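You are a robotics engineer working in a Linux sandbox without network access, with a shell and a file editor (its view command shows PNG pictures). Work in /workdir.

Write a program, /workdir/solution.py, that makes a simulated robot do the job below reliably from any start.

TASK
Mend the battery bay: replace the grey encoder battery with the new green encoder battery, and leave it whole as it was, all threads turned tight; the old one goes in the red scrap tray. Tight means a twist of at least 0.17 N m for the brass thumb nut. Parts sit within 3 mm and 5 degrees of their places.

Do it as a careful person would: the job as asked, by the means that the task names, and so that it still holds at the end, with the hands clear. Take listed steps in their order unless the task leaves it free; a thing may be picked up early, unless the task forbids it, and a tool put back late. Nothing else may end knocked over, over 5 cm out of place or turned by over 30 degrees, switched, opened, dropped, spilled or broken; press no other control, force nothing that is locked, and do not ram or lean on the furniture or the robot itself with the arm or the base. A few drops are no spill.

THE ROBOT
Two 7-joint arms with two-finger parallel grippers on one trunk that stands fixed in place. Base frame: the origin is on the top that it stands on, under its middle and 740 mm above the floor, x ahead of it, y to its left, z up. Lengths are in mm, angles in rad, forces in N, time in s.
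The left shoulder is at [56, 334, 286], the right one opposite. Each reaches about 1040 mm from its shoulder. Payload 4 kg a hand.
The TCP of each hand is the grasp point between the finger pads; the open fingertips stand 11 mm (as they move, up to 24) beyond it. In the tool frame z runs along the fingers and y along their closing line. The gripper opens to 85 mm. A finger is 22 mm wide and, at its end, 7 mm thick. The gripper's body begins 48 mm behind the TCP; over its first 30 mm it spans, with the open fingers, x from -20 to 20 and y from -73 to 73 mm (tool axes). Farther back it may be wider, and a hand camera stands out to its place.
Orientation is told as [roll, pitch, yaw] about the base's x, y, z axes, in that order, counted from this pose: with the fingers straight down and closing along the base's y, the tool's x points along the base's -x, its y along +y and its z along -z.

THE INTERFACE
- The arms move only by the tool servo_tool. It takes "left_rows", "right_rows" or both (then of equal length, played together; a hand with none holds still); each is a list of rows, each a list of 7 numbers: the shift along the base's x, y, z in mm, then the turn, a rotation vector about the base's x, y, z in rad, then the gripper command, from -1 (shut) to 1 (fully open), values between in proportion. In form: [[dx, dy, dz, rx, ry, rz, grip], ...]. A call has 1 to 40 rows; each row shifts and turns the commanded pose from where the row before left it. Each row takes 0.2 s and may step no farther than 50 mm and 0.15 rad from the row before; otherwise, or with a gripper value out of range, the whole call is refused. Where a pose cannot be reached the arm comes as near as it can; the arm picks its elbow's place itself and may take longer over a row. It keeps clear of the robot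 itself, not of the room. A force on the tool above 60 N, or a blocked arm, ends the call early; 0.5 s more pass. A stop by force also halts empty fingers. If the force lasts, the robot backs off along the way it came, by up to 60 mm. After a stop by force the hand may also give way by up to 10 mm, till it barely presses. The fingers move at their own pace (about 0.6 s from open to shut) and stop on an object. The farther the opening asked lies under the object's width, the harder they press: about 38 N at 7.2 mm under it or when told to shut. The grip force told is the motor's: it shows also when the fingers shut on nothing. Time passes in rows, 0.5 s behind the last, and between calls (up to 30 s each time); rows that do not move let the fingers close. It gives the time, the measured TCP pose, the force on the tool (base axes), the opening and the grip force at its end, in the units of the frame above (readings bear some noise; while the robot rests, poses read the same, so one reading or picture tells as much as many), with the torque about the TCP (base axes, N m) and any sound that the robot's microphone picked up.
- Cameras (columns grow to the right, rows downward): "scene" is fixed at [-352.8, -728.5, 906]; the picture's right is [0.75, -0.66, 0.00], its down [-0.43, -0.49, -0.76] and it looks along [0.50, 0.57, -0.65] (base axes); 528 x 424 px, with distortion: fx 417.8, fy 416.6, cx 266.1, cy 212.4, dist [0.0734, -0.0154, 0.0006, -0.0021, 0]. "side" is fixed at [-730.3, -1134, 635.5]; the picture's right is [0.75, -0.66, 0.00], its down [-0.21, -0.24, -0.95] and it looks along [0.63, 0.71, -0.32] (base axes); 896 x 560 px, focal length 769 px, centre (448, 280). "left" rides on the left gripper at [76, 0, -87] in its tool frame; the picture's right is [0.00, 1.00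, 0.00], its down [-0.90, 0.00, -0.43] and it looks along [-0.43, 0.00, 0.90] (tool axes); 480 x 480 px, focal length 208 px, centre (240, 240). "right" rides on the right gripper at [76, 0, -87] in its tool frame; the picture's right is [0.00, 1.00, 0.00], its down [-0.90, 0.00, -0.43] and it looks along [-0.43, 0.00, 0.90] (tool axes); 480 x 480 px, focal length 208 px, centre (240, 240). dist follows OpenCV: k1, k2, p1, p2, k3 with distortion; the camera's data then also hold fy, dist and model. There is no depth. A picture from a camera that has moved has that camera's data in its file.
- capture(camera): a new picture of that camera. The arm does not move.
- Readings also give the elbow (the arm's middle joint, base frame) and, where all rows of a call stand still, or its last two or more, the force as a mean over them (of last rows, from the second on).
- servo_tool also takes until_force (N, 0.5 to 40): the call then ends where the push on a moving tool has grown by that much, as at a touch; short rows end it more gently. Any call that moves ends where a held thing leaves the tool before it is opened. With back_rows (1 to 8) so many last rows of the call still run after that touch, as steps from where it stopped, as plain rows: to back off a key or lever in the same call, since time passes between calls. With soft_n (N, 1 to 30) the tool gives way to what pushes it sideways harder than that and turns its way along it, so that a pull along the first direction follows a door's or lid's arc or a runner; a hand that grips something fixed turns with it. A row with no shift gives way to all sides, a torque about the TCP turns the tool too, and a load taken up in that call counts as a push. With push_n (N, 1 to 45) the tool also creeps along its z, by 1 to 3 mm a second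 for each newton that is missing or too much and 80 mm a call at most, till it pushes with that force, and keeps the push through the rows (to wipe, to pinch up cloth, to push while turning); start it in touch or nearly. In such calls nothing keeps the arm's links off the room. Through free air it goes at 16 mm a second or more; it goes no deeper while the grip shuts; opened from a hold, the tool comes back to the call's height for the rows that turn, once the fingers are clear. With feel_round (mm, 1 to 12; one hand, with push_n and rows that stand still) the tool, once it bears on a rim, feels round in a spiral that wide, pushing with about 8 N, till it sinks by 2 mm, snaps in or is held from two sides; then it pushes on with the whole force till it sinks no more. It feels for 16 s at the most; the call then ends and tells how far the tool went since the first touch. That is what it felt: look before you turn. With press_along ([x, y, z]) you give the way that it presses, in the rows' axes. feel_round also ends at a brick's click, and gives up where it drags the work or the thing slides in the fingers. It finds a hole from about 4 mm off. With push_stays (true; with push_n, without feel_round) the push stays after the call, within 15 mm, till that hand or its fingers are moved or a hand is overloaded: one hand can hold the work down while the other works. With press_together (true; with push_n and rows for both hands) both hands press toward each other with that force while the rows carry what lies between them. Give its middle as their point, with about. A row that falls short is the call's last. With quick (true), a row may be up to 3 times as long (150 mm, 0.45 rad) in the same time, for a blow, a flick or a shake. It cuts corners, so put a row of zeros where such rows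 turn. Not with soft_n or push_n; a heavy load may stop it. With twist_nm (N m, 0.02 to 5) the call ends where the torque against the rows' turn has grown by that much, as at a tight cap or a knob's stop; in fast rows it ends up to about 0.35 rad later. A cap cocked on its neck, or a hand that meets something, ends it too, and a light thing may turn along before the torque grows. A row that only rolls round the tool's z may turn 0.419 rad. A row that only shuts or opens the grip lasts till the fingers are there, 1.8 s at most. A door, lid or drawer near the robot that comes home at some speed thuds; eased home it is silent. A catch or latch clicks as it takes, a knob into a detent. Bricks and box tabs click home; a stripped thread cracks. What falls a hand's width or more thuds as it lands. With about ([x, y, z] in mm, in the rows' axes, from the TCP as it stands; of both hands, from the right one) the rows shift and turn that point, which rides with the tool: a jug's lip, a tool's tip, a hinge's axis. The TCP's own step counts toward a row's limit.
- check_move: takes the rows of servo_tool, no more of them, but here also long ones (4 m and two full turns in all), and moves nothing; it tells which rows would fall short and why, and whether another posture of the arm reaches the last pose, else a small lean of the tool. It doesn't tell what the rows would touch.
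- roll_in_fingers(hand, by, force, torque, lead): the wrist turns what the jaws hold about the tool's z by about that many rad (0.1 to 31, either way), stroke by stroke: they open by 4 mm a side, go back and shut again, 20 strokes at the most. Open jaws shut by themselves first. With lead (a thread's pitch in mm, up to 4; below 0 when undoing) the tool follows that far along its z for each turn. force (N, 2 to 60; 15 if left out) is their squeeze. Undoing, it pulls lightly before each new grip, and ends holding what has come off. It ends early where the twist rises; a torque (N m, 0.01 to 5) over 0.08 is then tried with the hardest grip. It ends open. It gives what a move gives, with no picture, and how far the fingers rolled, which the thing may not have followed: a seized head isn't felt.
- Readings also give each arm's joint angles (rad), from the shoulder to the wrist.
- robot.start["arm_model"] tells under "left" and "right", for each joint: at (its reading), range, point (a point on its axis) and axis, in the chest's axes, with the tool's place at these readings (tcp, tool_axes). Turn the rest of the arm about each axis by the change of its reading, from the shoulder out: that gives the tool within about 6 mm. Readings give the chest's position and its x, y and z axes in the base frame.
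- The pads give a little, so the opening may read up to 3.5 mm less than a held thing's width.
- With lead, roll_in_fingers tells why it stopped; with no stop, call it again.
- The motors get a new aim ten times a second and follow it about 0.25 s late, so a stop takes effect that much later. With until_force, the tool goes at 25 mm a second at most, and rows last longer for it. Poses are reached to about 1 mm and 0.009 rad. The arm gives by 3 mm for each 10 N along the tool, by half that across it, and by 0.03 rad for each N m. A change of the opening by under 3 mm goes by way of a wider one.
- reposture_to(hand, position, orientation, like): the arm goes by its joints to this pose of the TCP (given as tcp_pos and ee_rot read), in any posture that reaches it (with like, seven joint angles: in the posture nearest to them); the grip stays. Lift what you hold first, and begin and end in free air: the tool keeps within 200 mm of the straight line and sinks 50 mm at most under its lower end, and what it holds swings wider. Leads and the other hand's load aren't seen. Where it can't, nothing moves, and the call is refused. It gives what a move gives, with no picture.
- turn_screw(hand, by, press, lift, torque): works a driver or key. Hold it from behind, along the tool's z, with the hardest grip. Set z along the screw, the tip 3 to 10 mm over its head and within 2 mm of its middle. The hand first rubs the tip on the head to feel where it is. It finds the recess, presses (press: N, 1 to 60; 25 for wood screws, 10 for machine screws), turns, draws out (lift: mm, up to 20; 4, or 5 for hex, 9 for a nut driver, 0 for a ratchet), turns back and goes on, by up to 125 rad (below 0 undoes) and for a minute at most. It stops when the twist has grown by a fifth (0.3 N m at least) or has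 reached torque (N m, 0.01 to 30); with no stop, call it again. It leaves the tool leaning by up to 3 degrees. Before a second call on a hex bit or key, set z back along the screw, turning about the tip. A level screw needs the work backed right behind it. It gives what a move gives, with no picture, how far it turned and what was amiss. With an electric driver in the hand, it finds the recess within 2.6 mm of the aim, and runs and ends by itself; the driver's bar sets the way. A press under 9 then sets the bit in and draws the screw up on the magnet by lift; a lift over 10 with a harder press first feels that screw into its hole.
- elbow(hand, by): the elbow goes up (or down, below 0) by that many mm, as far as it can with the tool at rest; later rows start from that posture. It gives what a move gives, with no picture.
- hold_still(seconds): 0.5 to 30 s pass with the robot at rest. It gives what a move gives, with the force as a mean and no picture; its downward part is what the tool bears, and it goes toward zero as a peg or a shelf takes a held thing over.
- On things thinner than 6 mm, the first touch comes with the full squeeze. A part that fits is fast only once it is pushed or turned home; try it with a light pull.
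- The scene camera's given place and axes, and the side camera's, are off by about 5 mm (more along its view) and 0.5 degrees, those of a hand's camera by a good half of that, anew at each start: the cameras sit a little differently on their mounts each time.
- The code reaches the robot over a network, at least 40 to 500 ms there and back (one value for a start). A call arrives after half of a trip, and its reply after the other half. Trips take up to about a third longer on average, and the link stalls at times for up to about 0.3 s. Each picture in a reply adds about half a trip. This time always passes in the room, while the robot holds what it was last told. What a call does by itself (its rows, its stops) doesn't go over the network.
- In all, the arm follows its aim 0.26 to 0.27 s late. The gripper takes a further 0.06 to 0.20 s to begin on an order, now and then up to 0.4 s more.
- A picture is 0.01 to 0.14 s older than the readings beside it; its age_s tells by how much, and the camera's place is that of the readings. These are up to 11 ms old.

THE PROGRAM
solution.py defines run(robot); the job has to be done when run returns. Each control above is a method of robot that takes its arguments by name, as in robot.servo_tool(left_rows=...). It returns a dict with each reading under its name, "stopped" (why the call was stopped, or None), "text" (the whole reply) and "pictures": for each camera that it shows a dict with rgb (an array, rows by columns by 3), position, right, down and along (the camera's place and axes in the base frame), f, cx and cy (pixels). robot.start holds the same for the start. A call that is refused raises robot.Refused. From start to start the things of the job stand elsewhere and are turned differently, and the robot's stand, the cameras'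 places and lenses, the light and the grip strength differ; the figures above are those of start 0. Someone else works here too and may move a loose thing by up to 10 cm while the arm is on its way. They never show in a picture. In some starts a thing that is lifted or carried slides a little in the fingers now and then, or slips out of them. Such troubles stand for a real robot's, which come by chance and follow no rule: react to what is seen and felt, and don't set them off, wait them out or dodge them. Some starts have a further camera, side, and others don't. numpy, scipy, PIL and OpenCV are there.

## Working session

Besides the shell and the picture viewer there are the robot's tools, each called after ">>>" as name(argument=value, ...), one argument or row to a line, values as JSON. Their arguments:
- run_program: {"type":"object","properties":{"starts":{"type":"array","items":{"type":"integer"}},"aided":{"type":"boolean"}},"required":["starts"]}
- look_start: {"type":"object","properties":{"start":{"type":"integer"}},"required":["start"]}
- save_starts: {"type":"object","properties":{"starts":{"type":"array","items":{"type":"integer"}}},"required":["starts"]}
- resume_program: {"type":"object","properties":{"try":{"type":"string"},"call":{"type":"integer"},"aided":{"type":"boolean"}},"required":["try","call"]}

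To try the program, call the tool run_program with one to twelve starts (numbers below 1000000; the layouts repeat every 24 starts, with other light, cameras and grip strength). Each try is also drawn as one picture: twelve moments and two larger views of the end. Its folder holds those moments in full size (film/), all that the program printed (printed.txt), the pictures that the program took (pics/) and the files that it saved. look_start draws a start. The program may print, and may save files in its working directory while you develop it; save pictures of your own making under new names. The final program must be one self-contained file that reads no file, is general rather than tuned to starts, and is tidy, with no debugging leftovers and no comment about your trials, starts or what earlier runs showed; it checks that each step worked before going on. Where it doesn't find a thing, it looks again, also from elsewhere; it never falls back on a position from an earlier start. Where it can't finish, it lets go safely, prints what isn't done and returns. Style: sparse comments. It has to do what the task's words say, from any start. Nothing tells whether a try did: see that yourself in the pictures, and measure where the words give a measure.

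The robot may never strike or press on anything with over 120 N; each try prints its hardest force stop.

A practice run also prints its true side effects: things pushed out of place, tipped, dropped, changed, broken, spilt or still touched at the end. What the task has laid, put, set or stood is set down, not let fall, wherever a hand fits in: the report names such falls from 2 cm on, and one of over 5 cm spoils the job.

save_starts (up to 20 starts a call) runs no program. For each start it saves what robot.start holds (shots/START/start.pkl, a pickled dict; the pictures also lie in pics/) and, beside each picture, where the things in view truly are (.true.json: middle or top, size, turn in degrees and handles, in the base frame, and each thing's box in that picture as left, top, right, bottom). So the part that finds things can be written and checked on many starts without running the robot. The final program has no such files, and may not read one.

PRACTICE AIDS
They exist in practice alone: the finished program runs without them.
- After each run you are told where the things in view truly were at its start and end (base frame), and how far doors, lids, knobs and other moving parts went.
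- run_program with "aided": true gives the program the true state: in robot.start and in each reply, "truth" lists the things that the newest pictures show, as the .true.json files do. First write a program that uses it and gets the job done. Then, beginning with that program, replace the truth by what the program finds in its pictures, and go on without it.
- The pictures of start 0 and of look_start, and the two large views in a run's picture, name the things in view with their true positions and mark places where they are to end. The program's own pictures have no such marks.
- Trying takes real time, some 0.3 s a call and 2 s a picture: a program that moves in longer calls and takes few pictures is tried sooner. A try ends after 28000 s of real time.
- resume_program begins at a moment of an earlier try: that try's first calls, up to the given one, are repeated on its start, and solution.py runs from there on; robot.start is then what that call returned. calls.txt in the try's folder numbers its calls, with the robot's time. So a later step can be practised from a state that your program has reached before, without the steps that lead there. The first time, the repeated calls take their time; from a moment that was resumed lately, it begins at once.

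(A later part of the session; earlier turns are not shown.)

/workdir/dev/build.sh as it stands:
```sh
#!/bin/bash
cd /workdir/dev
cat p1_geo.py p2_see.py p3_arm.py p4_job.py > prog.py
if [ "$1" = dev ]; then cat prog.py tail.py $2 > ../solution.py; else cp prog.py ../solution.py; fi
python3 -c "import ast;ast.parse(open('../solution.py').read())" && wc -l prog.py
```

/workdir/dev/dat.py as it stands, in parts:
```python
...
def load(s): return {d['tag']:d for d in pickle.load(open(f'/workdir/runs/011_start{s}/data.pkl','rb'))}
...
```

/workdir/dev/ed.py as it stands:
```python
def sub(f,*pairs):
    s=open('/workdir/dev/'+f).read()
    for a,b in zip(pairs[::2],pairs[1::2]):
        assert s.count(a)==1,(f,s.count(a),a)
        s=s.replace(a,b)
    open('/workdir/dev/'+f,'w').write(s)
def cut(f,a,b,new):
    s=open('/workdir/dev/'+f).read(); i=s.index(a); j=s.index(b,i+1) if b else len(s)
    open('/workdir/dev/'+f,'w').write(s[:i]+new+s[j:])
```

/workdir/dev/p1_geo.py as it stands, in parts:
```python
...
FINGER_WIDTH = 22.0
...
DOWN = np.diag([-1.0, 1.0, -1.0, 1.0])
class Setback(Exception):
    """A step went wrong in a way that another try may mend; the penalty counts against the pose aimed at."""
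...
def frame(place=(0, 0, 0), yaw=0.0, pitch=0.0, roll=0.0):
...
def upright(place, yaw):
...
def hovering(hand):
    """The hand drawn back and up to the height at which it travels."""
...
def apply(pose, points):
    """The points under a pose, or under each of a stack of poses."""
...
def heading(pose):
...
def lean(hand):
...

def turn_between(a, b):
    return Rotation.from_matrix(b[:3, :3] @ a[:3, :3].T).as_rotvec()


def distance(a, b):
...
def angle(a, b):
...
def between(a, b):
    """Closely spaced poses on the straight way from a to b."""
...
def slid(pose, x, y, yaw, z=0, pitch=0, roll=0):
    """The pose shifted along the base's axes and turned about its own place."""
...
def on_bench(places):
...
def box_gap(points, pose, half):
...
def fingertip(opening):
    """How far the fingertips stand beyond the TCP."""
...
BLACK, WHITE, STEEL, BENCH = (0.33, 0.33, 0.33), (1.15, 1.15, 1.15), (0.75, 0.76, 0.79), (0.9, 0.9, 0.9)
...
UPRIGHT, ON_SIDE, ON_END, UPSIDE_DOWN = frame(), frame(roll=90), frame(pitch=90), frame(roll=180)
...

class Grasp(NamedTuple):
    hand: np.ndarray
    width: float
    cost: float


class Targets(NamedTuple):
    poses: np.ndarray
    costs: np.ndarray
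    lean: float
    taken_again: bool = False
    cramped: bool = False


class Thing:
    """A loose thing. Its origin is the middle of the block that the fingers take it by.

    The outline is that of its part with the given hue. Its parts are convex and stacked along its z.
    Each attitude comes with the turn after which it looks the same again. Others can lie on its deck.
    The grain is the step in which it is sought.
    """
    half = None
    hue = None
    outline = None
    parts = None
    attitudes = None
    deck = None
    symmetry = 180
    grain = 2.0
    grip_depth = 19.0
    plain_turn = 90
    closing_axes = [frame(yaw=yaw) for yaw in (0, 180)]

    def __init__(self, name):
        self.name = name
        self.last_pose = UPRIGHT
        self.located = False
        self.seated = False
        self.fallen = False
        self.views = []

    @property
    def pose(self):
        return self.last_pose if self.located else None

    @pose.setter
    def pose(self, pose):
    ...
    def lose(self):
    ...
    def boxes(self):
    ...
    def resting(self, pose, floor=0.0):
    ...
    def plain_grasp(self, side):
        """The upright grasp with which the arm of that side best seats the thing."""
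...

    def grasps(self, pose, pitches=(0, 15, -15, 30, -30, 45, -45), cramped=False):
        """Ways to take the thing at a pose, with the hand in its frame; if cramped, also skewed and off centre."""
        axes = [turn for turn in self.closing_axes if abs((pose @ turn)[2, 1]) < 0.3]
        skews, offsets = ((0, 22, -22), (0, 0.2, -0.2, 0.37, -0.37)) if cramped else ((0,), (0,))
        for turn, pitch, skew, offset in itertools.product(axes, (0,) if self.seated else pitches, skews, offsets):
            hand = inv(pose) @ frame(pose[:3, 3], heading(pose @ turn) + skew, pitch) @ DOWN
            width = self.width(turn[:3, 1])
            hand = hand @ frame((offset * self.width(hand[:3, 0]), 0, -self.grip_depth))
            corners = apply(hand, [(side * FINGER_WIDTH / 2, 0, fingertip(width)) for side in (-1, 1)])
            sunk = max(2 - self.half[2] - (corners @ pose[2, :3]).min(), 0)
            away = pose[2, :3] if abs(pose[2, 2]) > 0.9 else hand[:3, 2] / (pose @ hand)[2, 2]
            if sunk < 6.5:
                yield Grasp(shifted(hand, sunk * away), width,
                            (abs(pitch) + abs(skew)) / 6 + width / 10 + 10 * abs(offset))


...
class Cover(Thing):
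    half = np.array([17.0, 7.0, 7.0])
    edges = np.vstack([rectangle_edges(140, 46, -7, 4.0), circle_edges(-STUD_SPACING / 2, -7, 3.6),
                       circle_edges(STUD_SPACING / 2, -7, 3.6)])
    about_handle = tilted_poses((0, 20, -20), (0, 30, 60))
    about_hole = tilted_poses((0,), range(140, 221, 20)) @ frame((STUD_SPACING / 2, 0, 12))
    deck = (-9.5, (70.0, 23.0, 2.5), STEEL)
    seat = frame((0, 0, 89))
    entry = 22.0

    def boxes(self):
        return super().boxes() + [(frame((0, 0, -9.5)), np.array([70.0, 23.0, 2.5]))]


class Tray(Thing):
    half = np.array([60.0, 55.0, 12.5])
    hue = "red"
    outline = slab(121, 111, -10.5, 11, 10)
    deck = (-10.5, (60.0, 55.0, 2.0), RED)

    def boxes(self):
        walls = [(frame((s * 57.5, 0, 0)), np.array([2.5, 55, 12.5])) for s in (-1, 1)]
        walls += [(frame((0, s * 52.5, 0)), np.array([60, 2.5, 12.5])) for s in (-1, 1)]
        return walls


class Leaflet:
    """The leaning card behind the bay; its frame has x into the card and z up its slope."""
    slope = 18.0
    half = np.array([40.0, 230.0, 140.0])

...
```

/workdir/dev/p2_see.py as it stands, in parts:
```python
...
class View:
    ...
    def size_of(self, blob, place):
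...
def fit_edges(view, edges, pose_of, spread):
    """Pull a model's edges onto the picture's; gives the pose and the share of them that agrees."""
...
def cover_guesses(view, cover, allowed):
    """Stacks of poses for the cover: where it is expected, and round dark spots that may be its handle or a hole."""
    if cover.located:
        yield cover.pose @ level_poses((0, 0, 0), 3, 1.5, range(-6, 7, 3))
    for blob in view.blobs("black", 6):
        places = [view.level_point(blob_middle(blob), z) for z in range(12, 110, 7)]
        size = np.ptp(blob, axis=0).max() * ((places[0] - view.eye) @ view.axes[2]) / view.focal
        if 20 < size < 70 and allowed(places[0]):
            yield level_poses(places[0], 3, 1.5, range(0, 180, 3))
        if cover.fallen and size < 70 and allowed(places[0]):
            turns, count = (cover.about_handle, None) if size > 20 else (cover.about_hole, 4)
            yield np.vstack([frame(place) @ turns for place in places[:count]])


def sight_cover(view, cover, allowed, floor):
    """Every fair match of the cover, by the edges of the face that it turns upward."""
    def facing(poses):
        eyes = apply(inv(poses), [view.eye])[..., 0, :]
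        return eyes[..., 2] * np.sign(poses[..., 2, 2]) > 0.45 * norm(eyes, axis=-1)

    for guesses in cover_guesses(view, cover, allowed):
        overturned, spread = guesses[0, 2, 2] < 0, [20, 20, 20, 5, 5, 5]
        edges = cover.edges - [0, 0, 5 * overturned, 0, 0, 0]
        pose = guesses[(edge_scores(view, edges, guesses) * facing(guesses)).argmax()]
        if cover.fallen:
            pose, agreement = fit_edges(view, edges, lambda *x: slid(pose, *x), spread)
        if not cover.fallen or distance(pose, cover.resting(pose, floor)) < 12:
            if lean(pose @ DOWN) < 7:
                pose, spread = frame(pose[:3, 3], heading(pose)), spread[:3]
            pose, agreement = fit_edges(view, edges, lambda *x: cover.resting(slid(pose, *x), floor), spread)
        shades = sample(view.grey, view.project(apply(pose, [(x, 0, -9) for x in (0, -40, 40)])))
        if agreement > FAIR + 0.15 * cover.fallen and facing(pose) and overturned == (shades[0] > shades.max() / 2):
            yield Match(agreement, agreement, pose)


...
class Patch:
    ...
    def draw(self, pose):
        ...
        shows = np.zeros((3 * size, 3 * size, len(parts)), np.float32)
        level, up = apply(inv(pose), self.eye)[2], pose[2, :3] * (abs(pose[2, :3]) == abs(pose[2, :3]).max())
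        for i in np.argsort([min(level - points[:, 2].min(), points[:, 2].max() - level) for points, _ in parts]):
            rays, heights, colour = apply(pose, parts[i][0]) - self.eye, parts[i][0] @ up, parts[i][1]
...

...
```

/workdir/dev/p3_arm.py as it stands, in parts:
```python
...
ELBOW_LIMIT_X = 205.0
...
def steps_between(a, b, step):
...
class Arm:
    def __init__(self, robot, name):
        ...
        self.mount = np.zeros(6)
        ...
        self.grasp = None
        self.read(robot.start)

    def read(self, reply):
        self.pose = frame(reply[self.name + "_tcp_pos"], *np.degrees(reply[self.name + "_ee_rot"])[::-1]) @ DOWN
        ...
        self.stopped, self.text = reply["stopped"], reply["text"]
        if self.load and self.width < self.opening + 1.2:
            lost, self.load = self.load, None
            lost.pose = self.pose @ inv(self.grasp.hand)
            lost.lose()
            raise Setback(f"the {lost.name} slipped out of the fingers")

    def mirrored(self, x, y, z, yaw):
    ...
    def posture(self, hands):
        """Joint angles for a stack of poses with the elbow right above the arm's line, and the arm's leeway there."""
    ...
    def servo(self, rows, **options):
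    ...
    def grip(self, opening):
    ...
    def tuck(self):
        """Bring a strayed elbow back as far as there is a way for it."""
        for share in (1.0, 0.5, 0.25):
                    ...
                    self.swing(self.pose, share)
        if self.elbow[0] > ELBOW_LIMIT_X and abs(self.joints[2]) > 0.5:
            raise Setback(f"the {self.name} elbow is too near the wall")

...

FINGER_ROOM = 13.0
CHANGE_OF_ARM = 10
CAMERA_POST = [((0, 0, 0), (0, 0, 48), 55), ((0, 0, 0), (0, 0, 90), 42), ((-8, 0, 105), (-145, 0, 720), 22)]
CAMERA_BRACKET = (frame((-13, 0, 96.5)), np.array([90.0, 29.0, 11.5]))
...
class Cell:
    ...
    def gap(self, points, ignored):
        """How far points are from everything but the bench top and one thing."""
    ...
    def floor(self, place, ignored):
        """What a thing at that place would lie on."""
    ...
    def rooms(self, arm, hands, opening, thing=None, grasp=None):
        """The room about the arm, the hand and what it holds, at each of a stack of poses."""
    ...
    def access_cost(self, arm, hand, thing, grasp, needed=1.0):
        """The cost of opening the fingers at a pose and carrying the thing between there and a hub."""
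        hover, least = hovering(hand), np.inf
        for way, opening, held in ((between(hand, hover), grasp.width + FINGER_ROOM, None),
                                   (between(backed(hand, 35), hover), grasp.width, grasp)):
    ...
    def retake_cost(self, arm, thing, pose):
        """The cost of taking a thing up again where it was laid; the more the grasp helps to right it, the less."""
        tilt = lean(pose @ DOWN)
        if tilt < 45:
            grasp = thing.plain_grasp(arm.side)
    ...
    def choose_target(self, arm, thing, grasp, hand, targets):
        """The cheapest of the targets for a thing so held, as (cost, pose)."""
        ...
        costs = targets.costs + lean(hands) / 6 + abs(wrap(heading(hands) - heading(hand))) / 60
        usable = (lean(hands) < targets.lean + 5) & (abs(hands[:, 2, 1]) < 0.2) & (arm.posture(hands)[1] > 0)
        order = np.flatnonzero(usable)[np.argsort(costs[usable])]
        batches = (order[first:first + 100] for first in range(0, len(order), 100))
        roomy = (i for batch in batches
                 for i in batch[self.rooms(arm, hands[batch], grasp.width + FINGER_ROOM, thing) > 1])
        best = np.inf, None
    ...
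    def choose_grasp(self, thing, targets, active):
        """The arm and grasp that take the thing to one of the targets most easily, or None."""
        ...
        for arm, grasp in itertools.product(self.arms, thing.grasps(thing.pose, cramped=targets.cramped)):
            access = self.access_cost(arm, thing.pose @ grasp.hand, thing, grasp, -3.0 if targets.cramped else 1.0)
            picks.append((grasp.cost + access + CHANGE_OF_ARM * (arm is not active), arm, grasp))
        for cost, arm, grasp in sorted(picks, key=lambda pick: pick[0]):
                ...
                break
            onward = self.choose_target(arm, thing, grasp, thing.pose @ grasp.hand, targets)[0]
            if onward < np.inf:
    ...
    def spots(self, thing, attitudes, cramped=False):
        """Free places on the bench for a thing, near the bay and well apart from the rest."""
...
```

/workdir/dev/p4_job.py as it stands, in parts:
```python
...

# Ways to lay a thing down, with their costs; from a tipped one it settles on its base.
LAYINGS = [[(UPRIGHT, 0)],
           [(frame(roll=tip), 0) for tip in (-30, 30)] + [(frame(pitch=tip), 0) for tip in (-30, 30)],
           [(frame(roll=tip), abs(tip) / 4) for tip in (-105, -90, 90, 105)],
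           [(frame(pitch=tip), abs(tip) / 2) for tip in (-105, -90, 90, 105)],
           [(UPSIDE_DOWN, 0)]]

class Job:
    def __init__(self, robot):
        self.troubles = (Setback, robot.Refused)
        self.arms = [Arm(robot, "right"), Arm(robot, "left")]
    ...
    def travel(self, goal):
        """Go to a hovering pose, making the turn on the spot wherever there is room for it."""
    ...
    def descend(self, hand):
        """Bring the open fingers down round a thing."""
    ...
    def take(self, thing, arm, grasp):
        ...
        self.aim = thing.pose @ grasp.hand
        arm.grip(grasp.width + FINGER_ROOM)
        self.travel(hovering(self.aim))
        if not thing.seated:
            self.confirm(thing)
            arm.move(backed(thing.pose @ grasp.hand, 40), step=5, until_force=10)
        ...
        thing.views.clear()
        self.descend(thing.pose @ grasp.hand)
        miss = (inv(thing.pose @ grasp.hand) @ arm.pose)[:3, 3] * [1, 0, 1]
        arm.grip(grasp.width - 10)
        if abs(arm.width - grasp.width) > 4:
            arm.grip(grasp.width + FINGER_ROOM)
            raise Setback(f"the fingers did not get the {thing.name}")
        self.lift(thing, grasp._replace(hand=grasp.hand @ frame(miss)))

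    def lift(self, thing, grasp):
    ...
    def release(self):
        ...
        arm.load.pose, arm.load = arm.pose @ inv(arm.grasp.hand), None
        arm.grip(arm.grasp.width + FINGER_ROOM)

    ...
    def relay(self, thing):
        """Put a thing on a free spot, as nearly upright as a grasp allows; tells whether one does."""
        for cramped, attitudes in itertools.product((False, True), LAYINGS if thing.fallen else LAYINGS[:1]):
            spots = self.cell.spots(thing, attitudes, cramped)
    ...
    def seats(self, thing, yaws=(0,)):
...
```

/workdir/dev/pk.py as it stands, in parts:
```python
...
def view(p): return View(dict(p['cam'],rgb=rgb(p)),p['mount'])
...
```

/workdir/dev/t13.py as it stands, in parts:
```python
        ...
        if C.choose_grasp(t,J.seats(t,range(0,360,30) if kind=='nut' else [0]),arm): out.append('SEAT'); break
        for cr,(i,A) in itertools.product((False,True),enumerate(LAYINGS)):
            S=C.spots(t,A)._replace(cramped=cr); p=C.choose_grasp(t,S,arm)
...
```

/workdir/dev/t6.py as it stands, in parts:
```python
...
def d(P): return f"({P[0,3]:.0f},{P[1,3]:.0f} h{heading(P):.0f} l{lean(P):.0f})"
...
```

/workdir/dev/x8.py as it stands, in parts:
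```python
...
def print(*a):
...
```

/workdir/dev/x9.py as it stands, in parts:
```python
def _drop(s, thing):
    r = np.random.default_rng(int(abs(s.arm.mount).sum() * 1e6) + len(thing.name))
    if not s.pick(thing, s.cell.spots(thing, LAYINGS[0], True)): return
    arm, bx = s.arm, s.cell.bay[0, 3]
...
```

```bash
cd /workdir/dev; export OMP_NUM_THREADS=1; python3 - <<'E'
from ed import *
sub('p1_geo.py',
'''class Grasp(NamedTuple):
    hand: np.ndarray
    width: float
    cost: float
''','''class Grasp(NamedTuple):
    """The hand in a thing's frame. An edgewise grasp may tip the thing as the fingers close."""
    hand: np.ndarray
    width: float
    cost: float
    edgewise: bool = False
    tip: np.ndarray = UPRIGHT

    @property
    def opening(self):
        return self.width + (52 if self.edgewise else 13)

    def closed(self, miss=(0, 0, 0)):
        return self._replace(hand=inv(self.tip) @ self.hand @ frame(miss), tip=UPRIGHT)
''',
'''def turn_between(a, b):''','''def uppermost(pose):
    """That one of a pose's own six directions which points most nearly upward."""
    return np.sign(pose[2, :3]) * np.eye(3)[abs(pose[2, :3]).argmax()]


def turn_between(a, b):''',
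'''        axes = [turn for turn in self.closing_axes if abs((pose @ turn)[2, 1]) < 0.3]
        skews, offsets = ((0, 22, -22), (0, 0.2, -0.2, 0.37, -0.37)) if cramped else ((0,), (0,))
        for turn, pitch, skew, offset in itertools.product(axes, (0,) if self.seated else pitches, skews, offsets):
            hand = inv(pose) @ frame(pose[:3, 3], heading(pose @ turn) + skew, pitch) @ DOWN
            width = self.width(turn[:3, 1])
            hand = hand @ frame((offset * self.width(hand[:3, 0]), 0, -self.grip_depth))
            corners = apply(hand, [(side * FINGER_WIDTH / 2, 0, fingertip(width)) for side in (-1, 1)])
            sunk = max(2 - self.half[2] - (corners @ pose[2, :3]).min(), 0)
            away = pose[2, :3] if abs(pose[2, 2]) > 0.9 else hand[:3, 2] / (pose @ hand)[2, 2]
''','''        axes, up = [turn for turn in self.closing_axes if abs((pose @ turn)[2, 1]) < 0.7], uppermost(pose)
        pitches = (0,) if self.seated else (0, 15, -15, 30, -30, 45, -45)
        skews, offsets = ((0, 22, -22), (0, 0.2, -0.2, 0.37, -0.37)) if cramped else ((0,), (0,))
        for turn, pitch, skew, offset in itertools.product(axes, pitches, skews, offsets):
            width, slope = self.width(turn[:3, 1]), np.degrees(np.arcsin((pose @ turn)[2, 1]))
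            hand = inv(pose) @ frame(pose[:3, 3], heading(pose @ turn), 0, slope) @ frame(yaw=skew, pitch=pitch) @ DOWN
            hand = hand @ frame((offset * self.width(hand[:3, 0]), 0, -self.grip_depth))
            corners = apply(hand, [(side * FINGER_WIDTH / 2, 0, fingertip(width)) for side in (-1, 1)])
            sunk = max(2 - self.half[2] - (corners @ up).min(), 0)
            away = up if up[2] else hand[:3, 2] / min(hand[:3, 2] @ up, -0.1)
''',
'''    def grasps(self, pose, pitches=(0, 15, -15, 30, -30, 45, -45), cramped=False):''','''    def grasps(self, pose, cramped=False):''',
'''                            (abs(pitch) + abs(skew)) / 6 + width / 10 + 10 * abs(offset))''',
'''                            (abs(pitch) + abs(skew) + abs(slope)) / 6 + width / 10 + 10 * abs(offset))''',
'''    The grain is the step in which it is sought.
''','''    The grain is the step in which it is sought. Its layings are sets of ways to lay it down, each way with
    a cost and the best set first; from a tipped one it settles on its base.
''',
'''    closing_axes = [frame(yaw=yaw) for yaw in (0, 180)]

''','''    closing_axes = [frame(yaw=yaw) for yaw in (0, 180)]
    layings = [[(UPRIGHT, 0)],
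               [(frame(roll=tip), 0) for tip in (-30, 30)] + [(frame(pitch=tip), 0) for tip in (-30, 30)],
               [(frame(roll=tip), abs(tip) / 4) for tip in (-105, -90, 90, 105)],
               [(frame(pitch=tip), abs(tip) / 2) for tip in (-105, -90, 90, 105)],
               [(UPSIDE_DOWN, 0)]]

''',
'''    deck = (-9.5, (70.0, 23.0, 2.5), STEEL)
''','''    deck = (-9.5, (70.0, 23.0, 2.5), STEEL)
    layings = [[(UPRIGHT, 0)], [(frame(roll=tip), 0) for tip in (-55, 55)], [(UPSIDE_DOWN, 0)]]
''',
'''        return super().boxes() + [(frame((0, 0, -9.5)), np.array([70.0, 23.0, 2.5]))]
''','''        return super().boxes() + [(frame((0, 0, -9.5)), np.array([70.0, 23.0, 2.5]))]

    def grasps(self, pose, cramped=False):
        ways = super().grasps(pose, cramped) if uppermost(pose)[2] > 0 else self.plate_grasps(pose)
        return [grasp for grasp in ways if lean(pose @ grasp.hand) < 56]

    def plate_grasps(self, pose):
        """Across the plate, or by a long edge that a finger first raises about the handle or the far edge."""
        lowest = apply(pose, self.corners())[:, 2].min()
        for x, yaw in itertools.product((0, 30, -30), (0, 180)):
            if abs(pose[2, 1]) < 0.2:
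                yield Grasp(frame((x, 0, -24), yaw), 46, abs(x) / 5)
            for side, (rise, y, z, depth) in itertools.product((-1, 1), ((0, 0, 0, 10), (41, 7, 7, 9), (24, 23, -7, 14))):
                pivot = frame((0, -side * y, z))
                tip = pivot @ frame(roll=-side * rise) @ inv(pivot)
                hand = frame((x, side * (23 - depth + fingertip(5)), -9.5), roll=90 * side) @ frame(yaw=yaw)
                if apply(pose @ tip, self.corners())[:, 2].min() > lowest - 3:
                    yield Grasp(tip @ hand, 5, abs(x) / 5 + rise / 8, True, tip)
''')
sub('p2_see.py',
'''        level, up = apply(inv(pose), self.eye)[2], pose[2, :3] * (abs(pose[2, :3]) == abs(pose[2, :3]).max())
''','''        level, up = apply(inv(pose), self.eye)[2], uppermost(pose)
''',
'''        size = np.ptp(blob, axis=0).max() * ((places[0] - view.eye) @ view.axes[2]) / view.focal
''','''        size = view.size_of(blob, places[0])
''',
'''        if cover.fallen:
            pose, agreement = fit_edges(view, edges, lambda *x: slid(pose, *x), spread)
        if not cover.fallen or distance(pose, cover.resting(pose, floor)) < 12:
            if lean(pose @ DOWN) < 7:
                pose, spread = frame(pose[:3, 3], heading(pose)), spread[:3]
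''','''        free = not np.allclose(guesses[:, 2], cover.resting(UPRIGHT, floor)[2], atol=0.01)
        if free:
            pose, agreement = fit_edges(view, edges, lambda *x: slid(pose, *x), spread)
        if distance(pose, cover.resting(pose, floor)) < 12:
            if abs(pose[2, 2]) > 0.992:
                pose, spread = frame(pose[:3, 3], heading(pose), 180 * overturned), spread[:3]
''',
'FAIR + 0.15 * cover.fallen','FAIR + 0.15 * free')
sub('p3_arm.py',
'''        if self.load and self.width < self.opening + 1.2:
            lost, self.load = self.load, None
            lost.pose = self.pose @ inv(self.grasp.hand)
            lost.lose()
            raise Setback(f"the {lost.name} slipped out of the fingers")
''','''        if self.load and self.slack():
            self.check_load()

    def slack(self):
        return self.width < max(self.opening, 0) + 1.2

    def check_load(self):
        """Squeeze a little further; if the fingers follow, the load is gone."""
        before = self.load, self.stopped, self.text
        load, self.load = self.load, None
        self.grip(self.opening - 4)
        if self.slack():
            load.pose = self.pose @ inv(self.grasp.hand)
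            load.lose()
            raise Setback(f"the {load.name} slipped out of the fingers")
        self.load, self.stopped, self.text = before
''',
'''        self.read(robot.start)
''','''        self.read(robot.start)
        self.haven = self.pose
''',
'''        """Bring a strayed elbow back as far as there is a way for it."""''',
'''        """Bring a strayed elbow back as far as there is a way for it, else edge toward where there last was one."""''',
'''        if self.elbow[0] > ELBOW_LIMIT_X and abs(self.joints[2]) > 0.5:
            raise''','''        if abs(self.joints[2]) < 0.5:
            self.haven = self.pose
        elif self.elbow[0] > ELBOW_LIMIT_X:
            if self.elbow[0] < ELBOW_LIMIT_X + 40:
                self.servo(steps_between(self.pose, self.haven, 5)[:5])
            raise''',
'FINGER_ROOM = 13.0\n','',
'((between(hand, hover), grasp.width + FINGER_ROOM, None),','((between(hand, hover), grasp.opening, None),',
'''        tilt = lean(pose @ DOWN)
        if tilt < 45:''','''        if lean(pose @ DOWN) < 60:''',
'''        usable = (lean(hands) < targets.lean + 5) & (abs(hands[:, 2, 1]) < 0.2) & (arm.posture(hands)[1] > 0)
''','''        usable = (lean(hands) < targets.lean + 5) & (arm.posture(hands)[1] > 0)
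        usable &= (abs(hands[:, 2, 1]) < 0.2) | grasp.edgewise
''',
'''        roomy = (i for batch in batches
                 for i in batch[self.rooms(arm, hands[batch], grasp.width + FINGER_ROOM, thing) > 1])''',
'''        roomy = (i for batch in batches for i in batch[self.rooms(arm, hands[batch], grasp.opening, thing) > 1])''',
'''            access = self.access_cost(arm, thing.pose @ grasp.hand, thing, grasp, -3.0 if targets.cramped else 1.0)
''','''            access = self.access_cost(arm, thing.pose @ grasp.hand, thing, grasp.closed(), -3 if targets.cramped else 1)
''',
'''            onward = self.choose_target(arm, thing, grasp, thing''','''            onward = self.choose_target(arm, thing, grasp.closed(), thing''')
cut('p4_job.py','\n# Ways to lay a thing down','\n\nclass Job','')
sub('p4_job.py',
'''        arm.grip(grasp.width + FINGER_ROOM)
        self.travel(hovering(self.aim))
        if not thing.seated:
''','''        arm.grip(grasp.opening)
        self.travel(hovering(self.aim))
        if not thing.seated and not grasp.edgewise:
''',
'''        self.descend(thing.pose @ grasp.hand)
        miss = (inv(thing.pose @ grasp.hand) @ arm.pose)[:3, 3] * [1, 0, 1]
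        arm.grip(grasp.width - 10)
        if abs(arm.width - grasp.width) > 4:
            arm.grip(grasp.width + FINGER_ROOM)
            raise Setback(f"the fingers did not get the {thing.name}")
        self.lift(thing, grasp._replace(hand=grasp.hand @ frame(miss)))
''','''        hand = thing.pose @ grasp.hand
        if grasp.edgewise:
            thing.pose = None
        self.descend(hand)
        miss = (inv(hand) @ arm.pose)[:3, 3] * [1, 0, 1]
        arm.grip(grasp.width - 10)
        if abs(arm.width - grasp.width) > 4 or arm.slack():
            arm.grip(grasp.opening)
            raise Setback(f"the fingers did not get the {thing.name}")
        self.lift(thing, grasp.closed(miss))
''',
'arm.grip(arm.grasp.width + FINGER_ROOM)','arm.grip(arm.grasp.opening)',
'LAYINGS if thing.fallen else LAYINGS[:1]','thing.layings[:None if thing.fallen else 1]')
E
grep -n "FINGER_ROOM\|LAYINGS\|size_of" p?_*.py; sed -i 's/LAYINGS\[0\]/Thing.layings[0]/g; s/enumerate(LAYINGS)/enumerate(t.layings)/' t6.py t13.py t14.py x9.py; ./build.sh dev; awk 'length>120{print FILENAME": "FNR}' p?_*.py
python3 -c "
import pickle
for i,(run,k,t,P) in enumerate(pickle.load(open('tilt.pkl','rb'))):
    print(i,run,k,t['centre'],t['yaw'],t['tilt'],len(P))"
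```

```text
p2_see.py:69:    def size_of(self, blob, place):
p2_see.py:170:        size = view.size_of(blob, places[0])
1657 prog.py
p1_geo.py: 385
0 028_start0 cover [124.0, -142.0, 10.0] 37.0 180 7
1 028_start0 old [16.0, 146.0, 17.0] -118.0 0 7
2 028_start0 new [141.0, -8.0, 68.0] 109.0 165 7
3 028_start5 cover [98.0, -170.0, 10.0] 9.0 180 7
4 028_start5 old [150.0, 160.0, 30.0] 17.0 90 7
5 028_start5 new [155.0, -4.0, 68.0] 8.0 167 7
6 028_start7 cover [59.0, -130.0, 10.0] -18.0 180 7
7 028_start7 old [-4.0, -68.0, 15.0] 19.0 90 7
8 028_start7 new [143.0, -10.0, 67.0] -20.0 15 7
9 028_start14 cover [0.0, -111.0, 10.0] -39.0 0 7
10 028_start14 old [44.0, 133.0, 19.0] -145.0 90 7
11 028_start14 new [121.0, 19.0, 70.0] 107.0 0 7
12 028_start15 cover [197.0, -163.0, 12.0] -110.0 139 7
13 028_start15 old [56.0, 228.0, 29.0] 72.0 90 7
14 028_start15 new [-6.0, -84.0, 15.0] -139.0 90 7
15 028_start16 cover [201.0, 4.0, 25.0] -84.0 75 7
16 028_start16 old [89.0, 187.0, 19.0] -106.0 90 7
17 028_start16 new [191.0, -112.0, 13.0] -111.0 180 7
18 028_start18 cover [181.0, -120.0, 10.0] -176.0 175 7
19 028_start18 old [107.0, 158.0, 19.0] 30.0 90 7
20 028_start18 new [175.0, 21.0, 70.0] 148.0 0 7
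21 028_start19 cover [173.0, -155.0, 10.0] 161.0 174 7
22 028_start19 old [89.0, 127.0, 17.0] -62.0 0 7
23 028_start19 new [179.0, -20.0, 70.0] -55.0 0 7
24 027_start8 cover [43.0, -185.0, 12.0] 111.0 139 8
25 027_start11 cover [166.0, -127.0, 10.0] -112.0 180 8
26 027_start5 old [171.0, 236.0, 26.0] -75.0 155 9
27 027_start2 new [54.0, -179.0, 20.0] 73.0 97 4
28 027_start4 old [190.0, 91.0, 17.0] -89.0 159 8
29 027_start6 new [171.0, -166.0, 15.0] -122.0 90 3
30 027_start1 old [-19.0, 95.0, 13.0] -62.0 180 3
```

View /workdir/start0/pics/000_side.png

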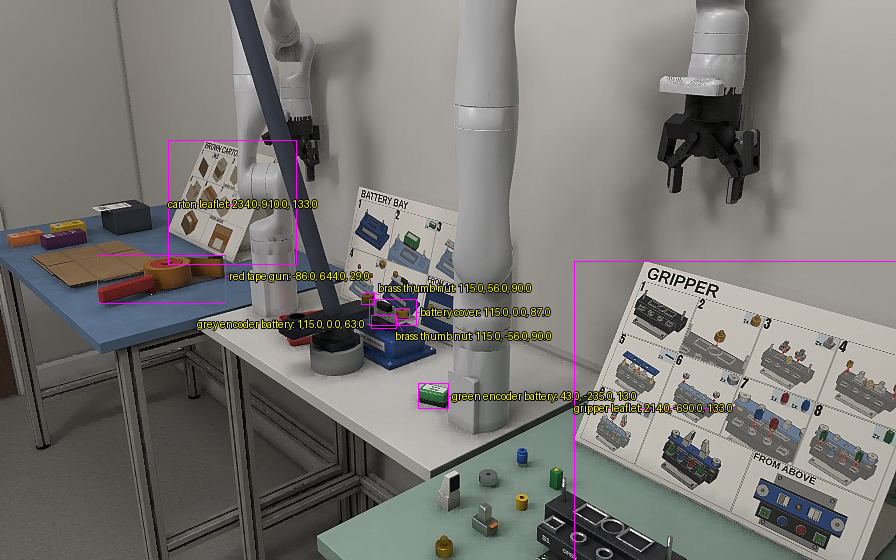

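```bash
cd /workdir/dev; export OMP_NUM_THREADS=1; python3 - <<'E'
from ed import *
sub('p3_arm.py','((0, 0, 0), (0, 0, 48), 55)','((0, 0, 0), (0, 0, 48), 50)')
sub('p1_geo.py','''        lowest = apply(pose, self.corners())[:, 2].min()
        for x, yaw''','''        lowest = apply(pose, self.corners())[:, 2].min()
        raisings = ((0, 0, 0, 10), (41, 7, 7, 9), (24, 23, -7, 14))
        for x, yaw''','itertools.product((-1, 1), ((0, 0, 0, 10), (41, 7, 7, 9), (24, 23, -7, 14)))','itertools.product((-1, 1), raisings)')
E
./build.sh dev
cat > t15.py <<'E'
from t6 import *
import collections
rng=np.random.default_rng(int(sys.argv[1])); n=0; tot=collections.Counter()
while n<int(sys.argv[2]):
    bx=rng.choice([115,115,165]); J=Job(rb); C=J.cell; C.bay=frame((bx,0,0),-90); C.leaflet=Leaflet(bx+rng.uniform(70,105),rng.uniform(-100,100),0)
    J.tray.pose=frame((60,190,12.5),-80); arm=J.arms[1]; J.new.pose=frame((rng.uniform(30,170),rng.uniform(-240,-110),12.5),rng.uniform(0,180))
    t=J.cover
    for o in [J.cover]+J.nuts:
        o.seated=False; o.pose=C.choose_target(arm,o,o.plain_grasp(1),upright((0,0,0),180),C.spots(o,Thing.layings[0]))[1]
    if t.pose is None: continue
    if rng.random()<.5: J.new.pose=C.bay@J.new.seat; J.new.seated=True
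    pl=t.pose[:3,3]+rng.normal(0,40,3); pl=C.floor(pl,t).place
    k=rng.choice([180,180,139])
    t.pose=t.resting(frame(pl,rng.uniform(0,360),0,k),pl[2]); t.fallen=True
    if C.gap(apply(t.pose,t.corners()),t).min()<-2 or not on_bench(pl): continue
    n+=1; out=[]; t0=time.time(); h=heading(t.pose)
    for hop in range(6):
        if C.choose_grasp(t,J.seats(t),arm): out.append('SEAT'); break
        for cr,(i,A) in itertools.product((False,True),enumerate(t.layings)):
            S=C.spots(t,A,cr); p=C.choose_grasp(t,S,arm)
            if p: break
        else: out.append('STUCK'); break
        arm,g=p; P=C.choose_target(arm,t,g.closed(),t.pose@g.hand,S)[1]; out.append(f'{arm.name[0]}{"C"*cr}w{g.width}t{angle(g.tip,UPRIGHT):.0f}{d(t.pose@g.hand)}>{i}{d(P@g.closed().hand)}')
        t.pose=t.resting(frame(P[:3,3],heading(P),180*(P[2,2]<0)))
    tot[(out[-1][:5],len(out))]+=1
    print(bx,k,pl.round(),round(h),'leaf',round(float(box_gap(pl,C.leaflet.pose,C.leaflet.half))),*out,f'{time.time()-t0:.0f}s',flush=True)
print(tot)
E
(timeout 500 python3 t15.py 1 12 > /tmp/o0 2>&1 & timeout 500 python3 t15.py 2 12 > /tmp/o1 2>&1; wait); cat /tmp/o0 /tmp/o1
```

```text
1658 prog.py
165 180 [ 134. -202.    0.] -79 leaf 117 lw46t0(134,-202 h101 l0)>2(181,-208 h90 l0) lw5t41(165,-208 h-90 l49)>1(133,-178 h0 l35) SEAT 9s
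115 180 [ -14. -155.    0.] 122 leaf 231 lw46t0(-14,-155 h122 l0)>2(35,-128 h-180 l0) lw46t0(35,-128 h-180 l0)>2(35,-128 h-180 l0) lw46t0(35,-128 h-180 l0)>2(35,-128 h-180 l0) lw46t0(35,-128 h-180 l0)>2(35,-128 h-180 l0) lw46t0(35,-128 h-180 l0)>2(35,-128 h-180 l0) lw46t0(35,-128 h-180 l0)>2(35,-128 h-180 l0) 6s
165 180 [ 131. -118.    0.] 151 leaf 132 lw46t0(157,-132 h151 l0)>2(84,-154 h120 l0) lw5t41(70,-162 h-60 l49)>1(64,-201 h-120 l35) SEAT 14s
165 139 [ 184. -149.    0.] -45 leaf 82 rw5t24(163,-128 h135 l25)>1(170,206 h90 l35) SEAT 1s
115 180 [ 102. -185.    0.] 122 leaf 93 lw46t0(102,-185 h122 l0)>2(115,-176 h120 l0) lw5t41(101,-184 h-60 l49)>1(77,-191 h-120 l35) SEAT 17s
165 139 [  67. -164.    0.] 170 leaf 180 STUCK 2s
115 180 [  32. -140.    0.] -174 leaf 186 lw46t0(32,-140 h-174 l0)>2(35,-144 h-180 l0) lw46t0(35,-144 h-180 l0)>2(35,-144 h-180 l0) lw46t0(35,-144 h-180 l0)>2(35,-144 h-180 l0) lw46t0(35,-144 h-180 l0)>2(35,-144 h-180 l0) lw46t0(35,-144 h-180 l0)>2(35,-144 h-180 l0) lw46t0(35,-144 h-180 l0)>2(35,-144 h-180 l0) 35s
115 180 [  57. -165.    0.] 126 leaf 162 lw46t0(57,-165 h126 l0)>2(35,-128 h-180 l0) lw46t0(35,-128 h-180 l0)>2(35,-128 h-180 l0) lw46t0(35,-128 h-180 l0)>2(35,-128 h-180 l0) lw46t0(35,-128 h-180 l0)>2(35,-128 h-180 l0) lw46t0(35,-128 h-180 l0)>2(35,-128 h-180 l0) lw46t0(35,-128 h-180 l0)>2(35,-128 h-180 l0) 7s
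115 180 [ 217. -364.    0.] -100 leaf 161 lw46t0(223,-335 h-100 l0)>2(145,-240 h-180 l0) lw5t41(85,-224 h0 l49)>1(-6,-139 h-30 l35) SEAT 7s
165 139 [ 144. -271.    0.] 163 leaf 146 STUCK 2s
165 139 [  77. -177.    0.] 36 leaf 192 rw5t24(101,-160 h36 l25)>1(186,162 h-90 l35) SEAT 2s
115 180 [  46. -169.    0.] 44 leaf 172 lw46t0(46,-169 h44 l0)>2(99,-144 h0 l0) lw46t0(99,-144 h0 l0)>2(99,-144 h0 l0) lw46t0(99,-144 h0 l0)>2(99,-144 h0 l0) lw46t0(99,-144 h0 l0)>2(99,-144 h0 l0) lw46t0(99,-144 h0 l0)>2(99,-144 h0 l0) lw46t0(99,-144 h0 l0)>2(99,-144 h0 l0) 79s
Counter({('SEAT', 3): 4, ('lw46t', 6): 4, ('SEAT', 2): 2, ('STUCK', 1): 2})
165 180 [ 180. -181.    0.] 22 leaf 67 lw46t0(180,-181 h-158 l0)>2(133,-176 h120 l0) lw5t41(104,-158 h-60 l49)>1(103,-178 h0 l35) SEAT 21s
115 180 [ 200. -308.    0.] 4 leaf 112 lw46t0(200,-308 h-176 l0)>2(211,-288 h150 l0) lw46t0(211,-288 h150 l0)>2(211,-288 h150 l0) lw46t0(211,-288 h150 l0)>2(211,-288 h150 l0) lw46t0(211,-288 h150 l0)>2(211,-288 h150 l0) lw46t0(211,-288 h150 l0)>2(211,-288 h150 l0) lw46t0(211,-288 h150 l0)>2(211,-288 h150 l0) 76s
165 139 [  -7. -126.    0.] 65 leaf 269 STUCK 2s
115 139 [  26. -138.    0.] -41 leaf 171 STUCK 2s
165 139 [ 110. -148.    0.] -144 leaf 146 lw5t24(110,-148 h-144 l25)>1(44,-147 h120 l35) SEAT 1s
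115 139 [  69. -197.    0.] -140 leaf 136 lw5t24(91,-178 h-140 l25)>1(93,-179 h-60 l35) SEAT 1s
165 180 [ 108. -142.    0.] -104 leaf 161 lw46t0(108,-142 h76 l0)>2(213,-208 h90 l0) lw5t41(197,-178 h-90 l49)>1(62,-165 h-120 l35) SEAT 16s
115 180 [  71. -165.    0.] -87 leaf 139 lw46t0(70,-135 h93 l0)>2(100,-150 h120 l0) lw5t41(101,-184 h-60 l49)>1(85,-176 h90 l35) SEAT 3s
115 180 [ 127. -232.    0.] -11 leaf 87 rCw5t41(100,-210 h-11 l49)>1(176,264 h-10 l35) SEAT 7s
165 180 [  14. -176.    0.] 86 leaf 242 lw46t0(14,-176 h86 l0)>2(133,-176 h120 l0) lw5t41(104,-158 h-60 l49)>1(119,-194 h0 l35) SEAT 10s
115 139 [  63. -114.    0.] -2 leaf 131 STUCK 2s
115 139 [  55. -121.    0.] 141 leaf 140 lw5t24(55,-121 h141 l25)>1(58,-131 h120 l35) SEAT 1s
Counter({('SEAT', 3): 4, ('SEAT', 2): 4, ('STUCK', 1): 3, ('lw46t', 6): 1})
```

```bash
cd /workdir/dev; export OMP_NUM_THREADS=1; cat > t16.py <<'E'
from t6 import *
for bx,lx,ly in ((115,185,-90),(115,190,60),(115,215,-80))[int(sys.argv[1])::2]:
    J=Job(rb); C=J.cell; C.bay=frame((bx,0,0),-90); C.leaflet=Leaflet(lx,ly,0)
    J.tray.pose=frame((60,190,12.5),-80); arm=J.arms[1]; J.new.pose=frame((150,-230,12.5),30); t=J.cover
    for o in [J.cover]+J.nuts:
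        o.seated=False; o.pose=C.choose_target(arm,o,o.plain_grasp(1),upright((0,0,0),180),C.spots(o,Thing.layings[0]))[1]
    print(bx,lx,ly,[d(o.pose) for o in J.nuts])
    S=C.spots(t,t.layings[2]); o=np.argsort(S.costs); print(len(o))
    G=[g for g in t.grasps(S.poses[0]) if g.edgewise]; A=[g for g in t.grasps(S.poses[0]) if not g.edgewise][0]
    for arm in J.arms:
        ok=[]
        for r,i in enumerate(o):
            P=S.poses[i]; H=P@np.array([g.hand for g in G])
            for j in np.flatnonzero(C.rooms(arm,H,57,t)>1):
                c=C.access_cost(arm,H[j],t,G[j].closed())
                if c<np.inf: ok.append((r,d(H[j]),round(c),''.join(a.name[0] for a in J.arms if C.access_cost(a,P@A.hand,t,A)<np.inf))); break
        print(arm.name,len(ok),[k for k in ok if k[3]][::max(1,len(ok)//14)],flush=True)
E
(timeout 500 python3 t16.py 0 > /tmp/o0 2>&1 & timeout 500 python3 t16.py 1 > /tmp/o1 2>&1; wait); cat /tmp/o0 /tmp/o1
```

```text
115 185 -90 ['(131,-192 h-60 l180)', '(83,-208 h30 l180)']
448
right 16 [(70, '(195,226 h90 l49)', 7, 'r'), (71, '(195,226 h90 l49)', 7, 'r'), (166, '(195,210 h90 l49)', 4, 'r'), (167, '(195,210 h90 l49)', 4, 'r'), (168, '(211,226 h90 l49)', 9, 'r'), (169, '(211,226 h90 l49)', 9, 'r'), (277, '(211,210 h90 l49)', 3, 'r'), (286, '(227,226 h90 l49)', 9, 'r'), (287, '(227,226 h90 l49)', 9, 'r')]
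left 0 []
115 215 -80 ['(83,-208 h30 l180)', '(35,-96 h-90 l180)']
454
right 18 [(120, '(195,226 h90 l49)', 7, 'r'), (121, '(195,226 h90 l49)', 7, 'r'), (218, '(211,226 h90 l49)', 9, 'r'), (219, '(211,226 h90 l49)', 9, 'r'), (306, '(227,226 h90 l49)', 9, 'r'), (307, '(227,226 h90 l49)', 9, 'r'), (330, '(195,210 h90 l49)', 4, 'r'), (331, '(195,210 h90 l49)', 4, 'r'), (366, '(211,210 h90 l49)', 3, 'r'), (367, '(211,210 h90 l49)', 3, 'r'), (404, '(227,210 h90 l49)', 2, 'r')]
left 0 []
115 190 60 ['(195,-288 h0 l180)', '(227,-240 h-90 l180)']
188
right 0 []
left 0 []
```

```bash
cd /workdir/dev; export OMP_NUM_THREADS=1; cat > t16.py <<'E'
from t6 import *
for bx,lx,ly in ((115,185,-90),(115,190,60),(115,215,-80),(115,200,0))[int(sys.argv[1])::2]:
    J=Job(rb); C=J.cell; C.bay=frame((bx,0,0),-90); C.leaflet=Leaflet(lx,ly,0)
    J.tray.pose=frame((60,190,12.5),-80); arm=J.arms[1]; J.new.pose=frame((150,-230,12.5),30); t=J.cover
    for o in [J.cover]+J.nuts:
        o.seated=False; o.pose=C.choose_target(arm,o,o.plain_grasp(1),upright((0,0,0),180),C.spots(o,Thing.layings[0]))[1]
    print(bx,lx,ly,[d(o.pose) for o in J.nuts])
    S=C.spots(t,[(frame(roll=149),0)],True); o=np.argsort(S.costs)[::3]; print(len(o))
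    A=[Grasp(frame((x,0,-24),y),46,0) for x,y in ((0,0),(0,180))]; ok=[]
    for r,i in enumerate(o):
        P=S.poses[i]; Q=t.resting(P@frame(roll=-10)); F=t.resting(P@frame(roll=31))
        if r==0: G=[g for g in t.grasps(Q) if g.edgewise]
        H=Q@np.array([g.hand for g in G])
        e=''.join(arm.name[0] for arm in J.arms if any(C.access_cost(arm,H[j],t,G[j].closed())<np.inf for j in np.flatnonzero(C.rooms(arm,H,57,t)>1)))
        if e: ok.append((r*3,d(P),e,*[''.join(a.name[0] for a in J.arms if any(C.access_cost(a,X@g.hand,t,g)<np.inf for g in A)) for X in (P,F)]))
    print(len(ok),'a:',sum('l' in k[3] for k in ok),'b:',sum('l' in k[4] for k in ok),[k for k in ok if 'l' in k[3]][:4],[k for k in ok if 'l' in k[4]][:4],flush=True)
E
(timeout 550 python3 t16.py 0 > /tmp/o0 2>&1 & timeout 550 python3 t16.py 1 > /tmp/o1 2>&1; wait); cat /tmp/o0 /tmp/o1
```

```text
115 185 -90 ['(131,-192 h-60 l180)', '(83,-208 h30 l180)']
738
212 a: 21 b: 83 [(54, '(19,-176 h80 l31)', 'l', 'l', 'l'), (81, '(3,-176 h100 l31)', 'l', 'l', 'l'), (93, '(3,-176 h80 l31)', 'l', 'l', 'l'), (222, '(3,-144 h90 l31)', 'l', 'l', 'l')] [(6, '(51,-144 h10 l31)', 'l', '', 'l'), (18, '(83,-144 h10 l31)', 'l', '', 'l'), (33, '(19,-176 h-120 l31)', 'l', '', 'l'), (39, '(83,-144 h-160 l31)', 'l', '', 'l')]
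115 215 -80 ['(83,-208 h30 l180)', '(35,-96 h-90 l180)']
669
191 a: 10 b: 43 [(333, '(3,-192 h-60 l31)', 'l', 'l', 'l'), (597, '(3,-176 h120 l31)', 'l', 'l', 'l'), (888, '(19,-192 h-60 l31)', 'l', 'l', 'l'), (930, '(19,-192 h110 l31)', 'rl', 'l', 'l')] [(3, '(115,-144 h-170 l31)', 'l', '', 'l'), (57, '(51,-160 h10 l31)', 'l', '', 'l'), (87, '(115,-128 h-170 l31)', 'l', '', 'l'), (150, '(115,-160 h0 l31)', 'l', '', 'l')]
115 190 60 ['(195,-288 h0 l180)', '(227,-240 h-90 l180)']
440
236 a: 58 b: 192 [(99, '(35,-160 h-50 l31)', 'l', 'l', 'l'), (105, '(35,-160 h-60 l31)', 'l', 'l', 'l'), (144, '(51,-160 h120 l31)', 'l', 'rl', 'l'), (174, '(35,-176 h-40 l31)', 'l', 'l', 'l')] [(0, '(67,-144 h0 l31)', 'l', '', 'l'), (3, '(83,-144 h0 l31)', 'l', '', 'l'), (6, '(67,-160 h10 l31)', 'l', '', 'l'), (9, '(83,-144 h-10 l31)', 'l', '', 'l')]
115 200 0 ['(195,-304 h0 l180)', '(83,-208 h30 l180)']
391
125 a: 22 b: 96 [(72, '(19,-176 h70 l31)', 'l', 'l', 'l'), (201, '(3,-176 h110 l31)', 'l', 'l', 'l'), (255, '(3,-160 h110 l31)', 'l', 'l', 'l'), (264, '(3,-192 h80 l31)', 'l', 'l', 'l')] [(0, '(99,-144 h0 l31)', 'l', '', 'l'), (3, '(83,-144 h-10 l31)', 'l', '', 'l'), (33, '(67,-144 h-10 l31)', 'l', '', 'l'), (42, '(35,-144 h0 l31)', 'l', '', 'l')]
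```

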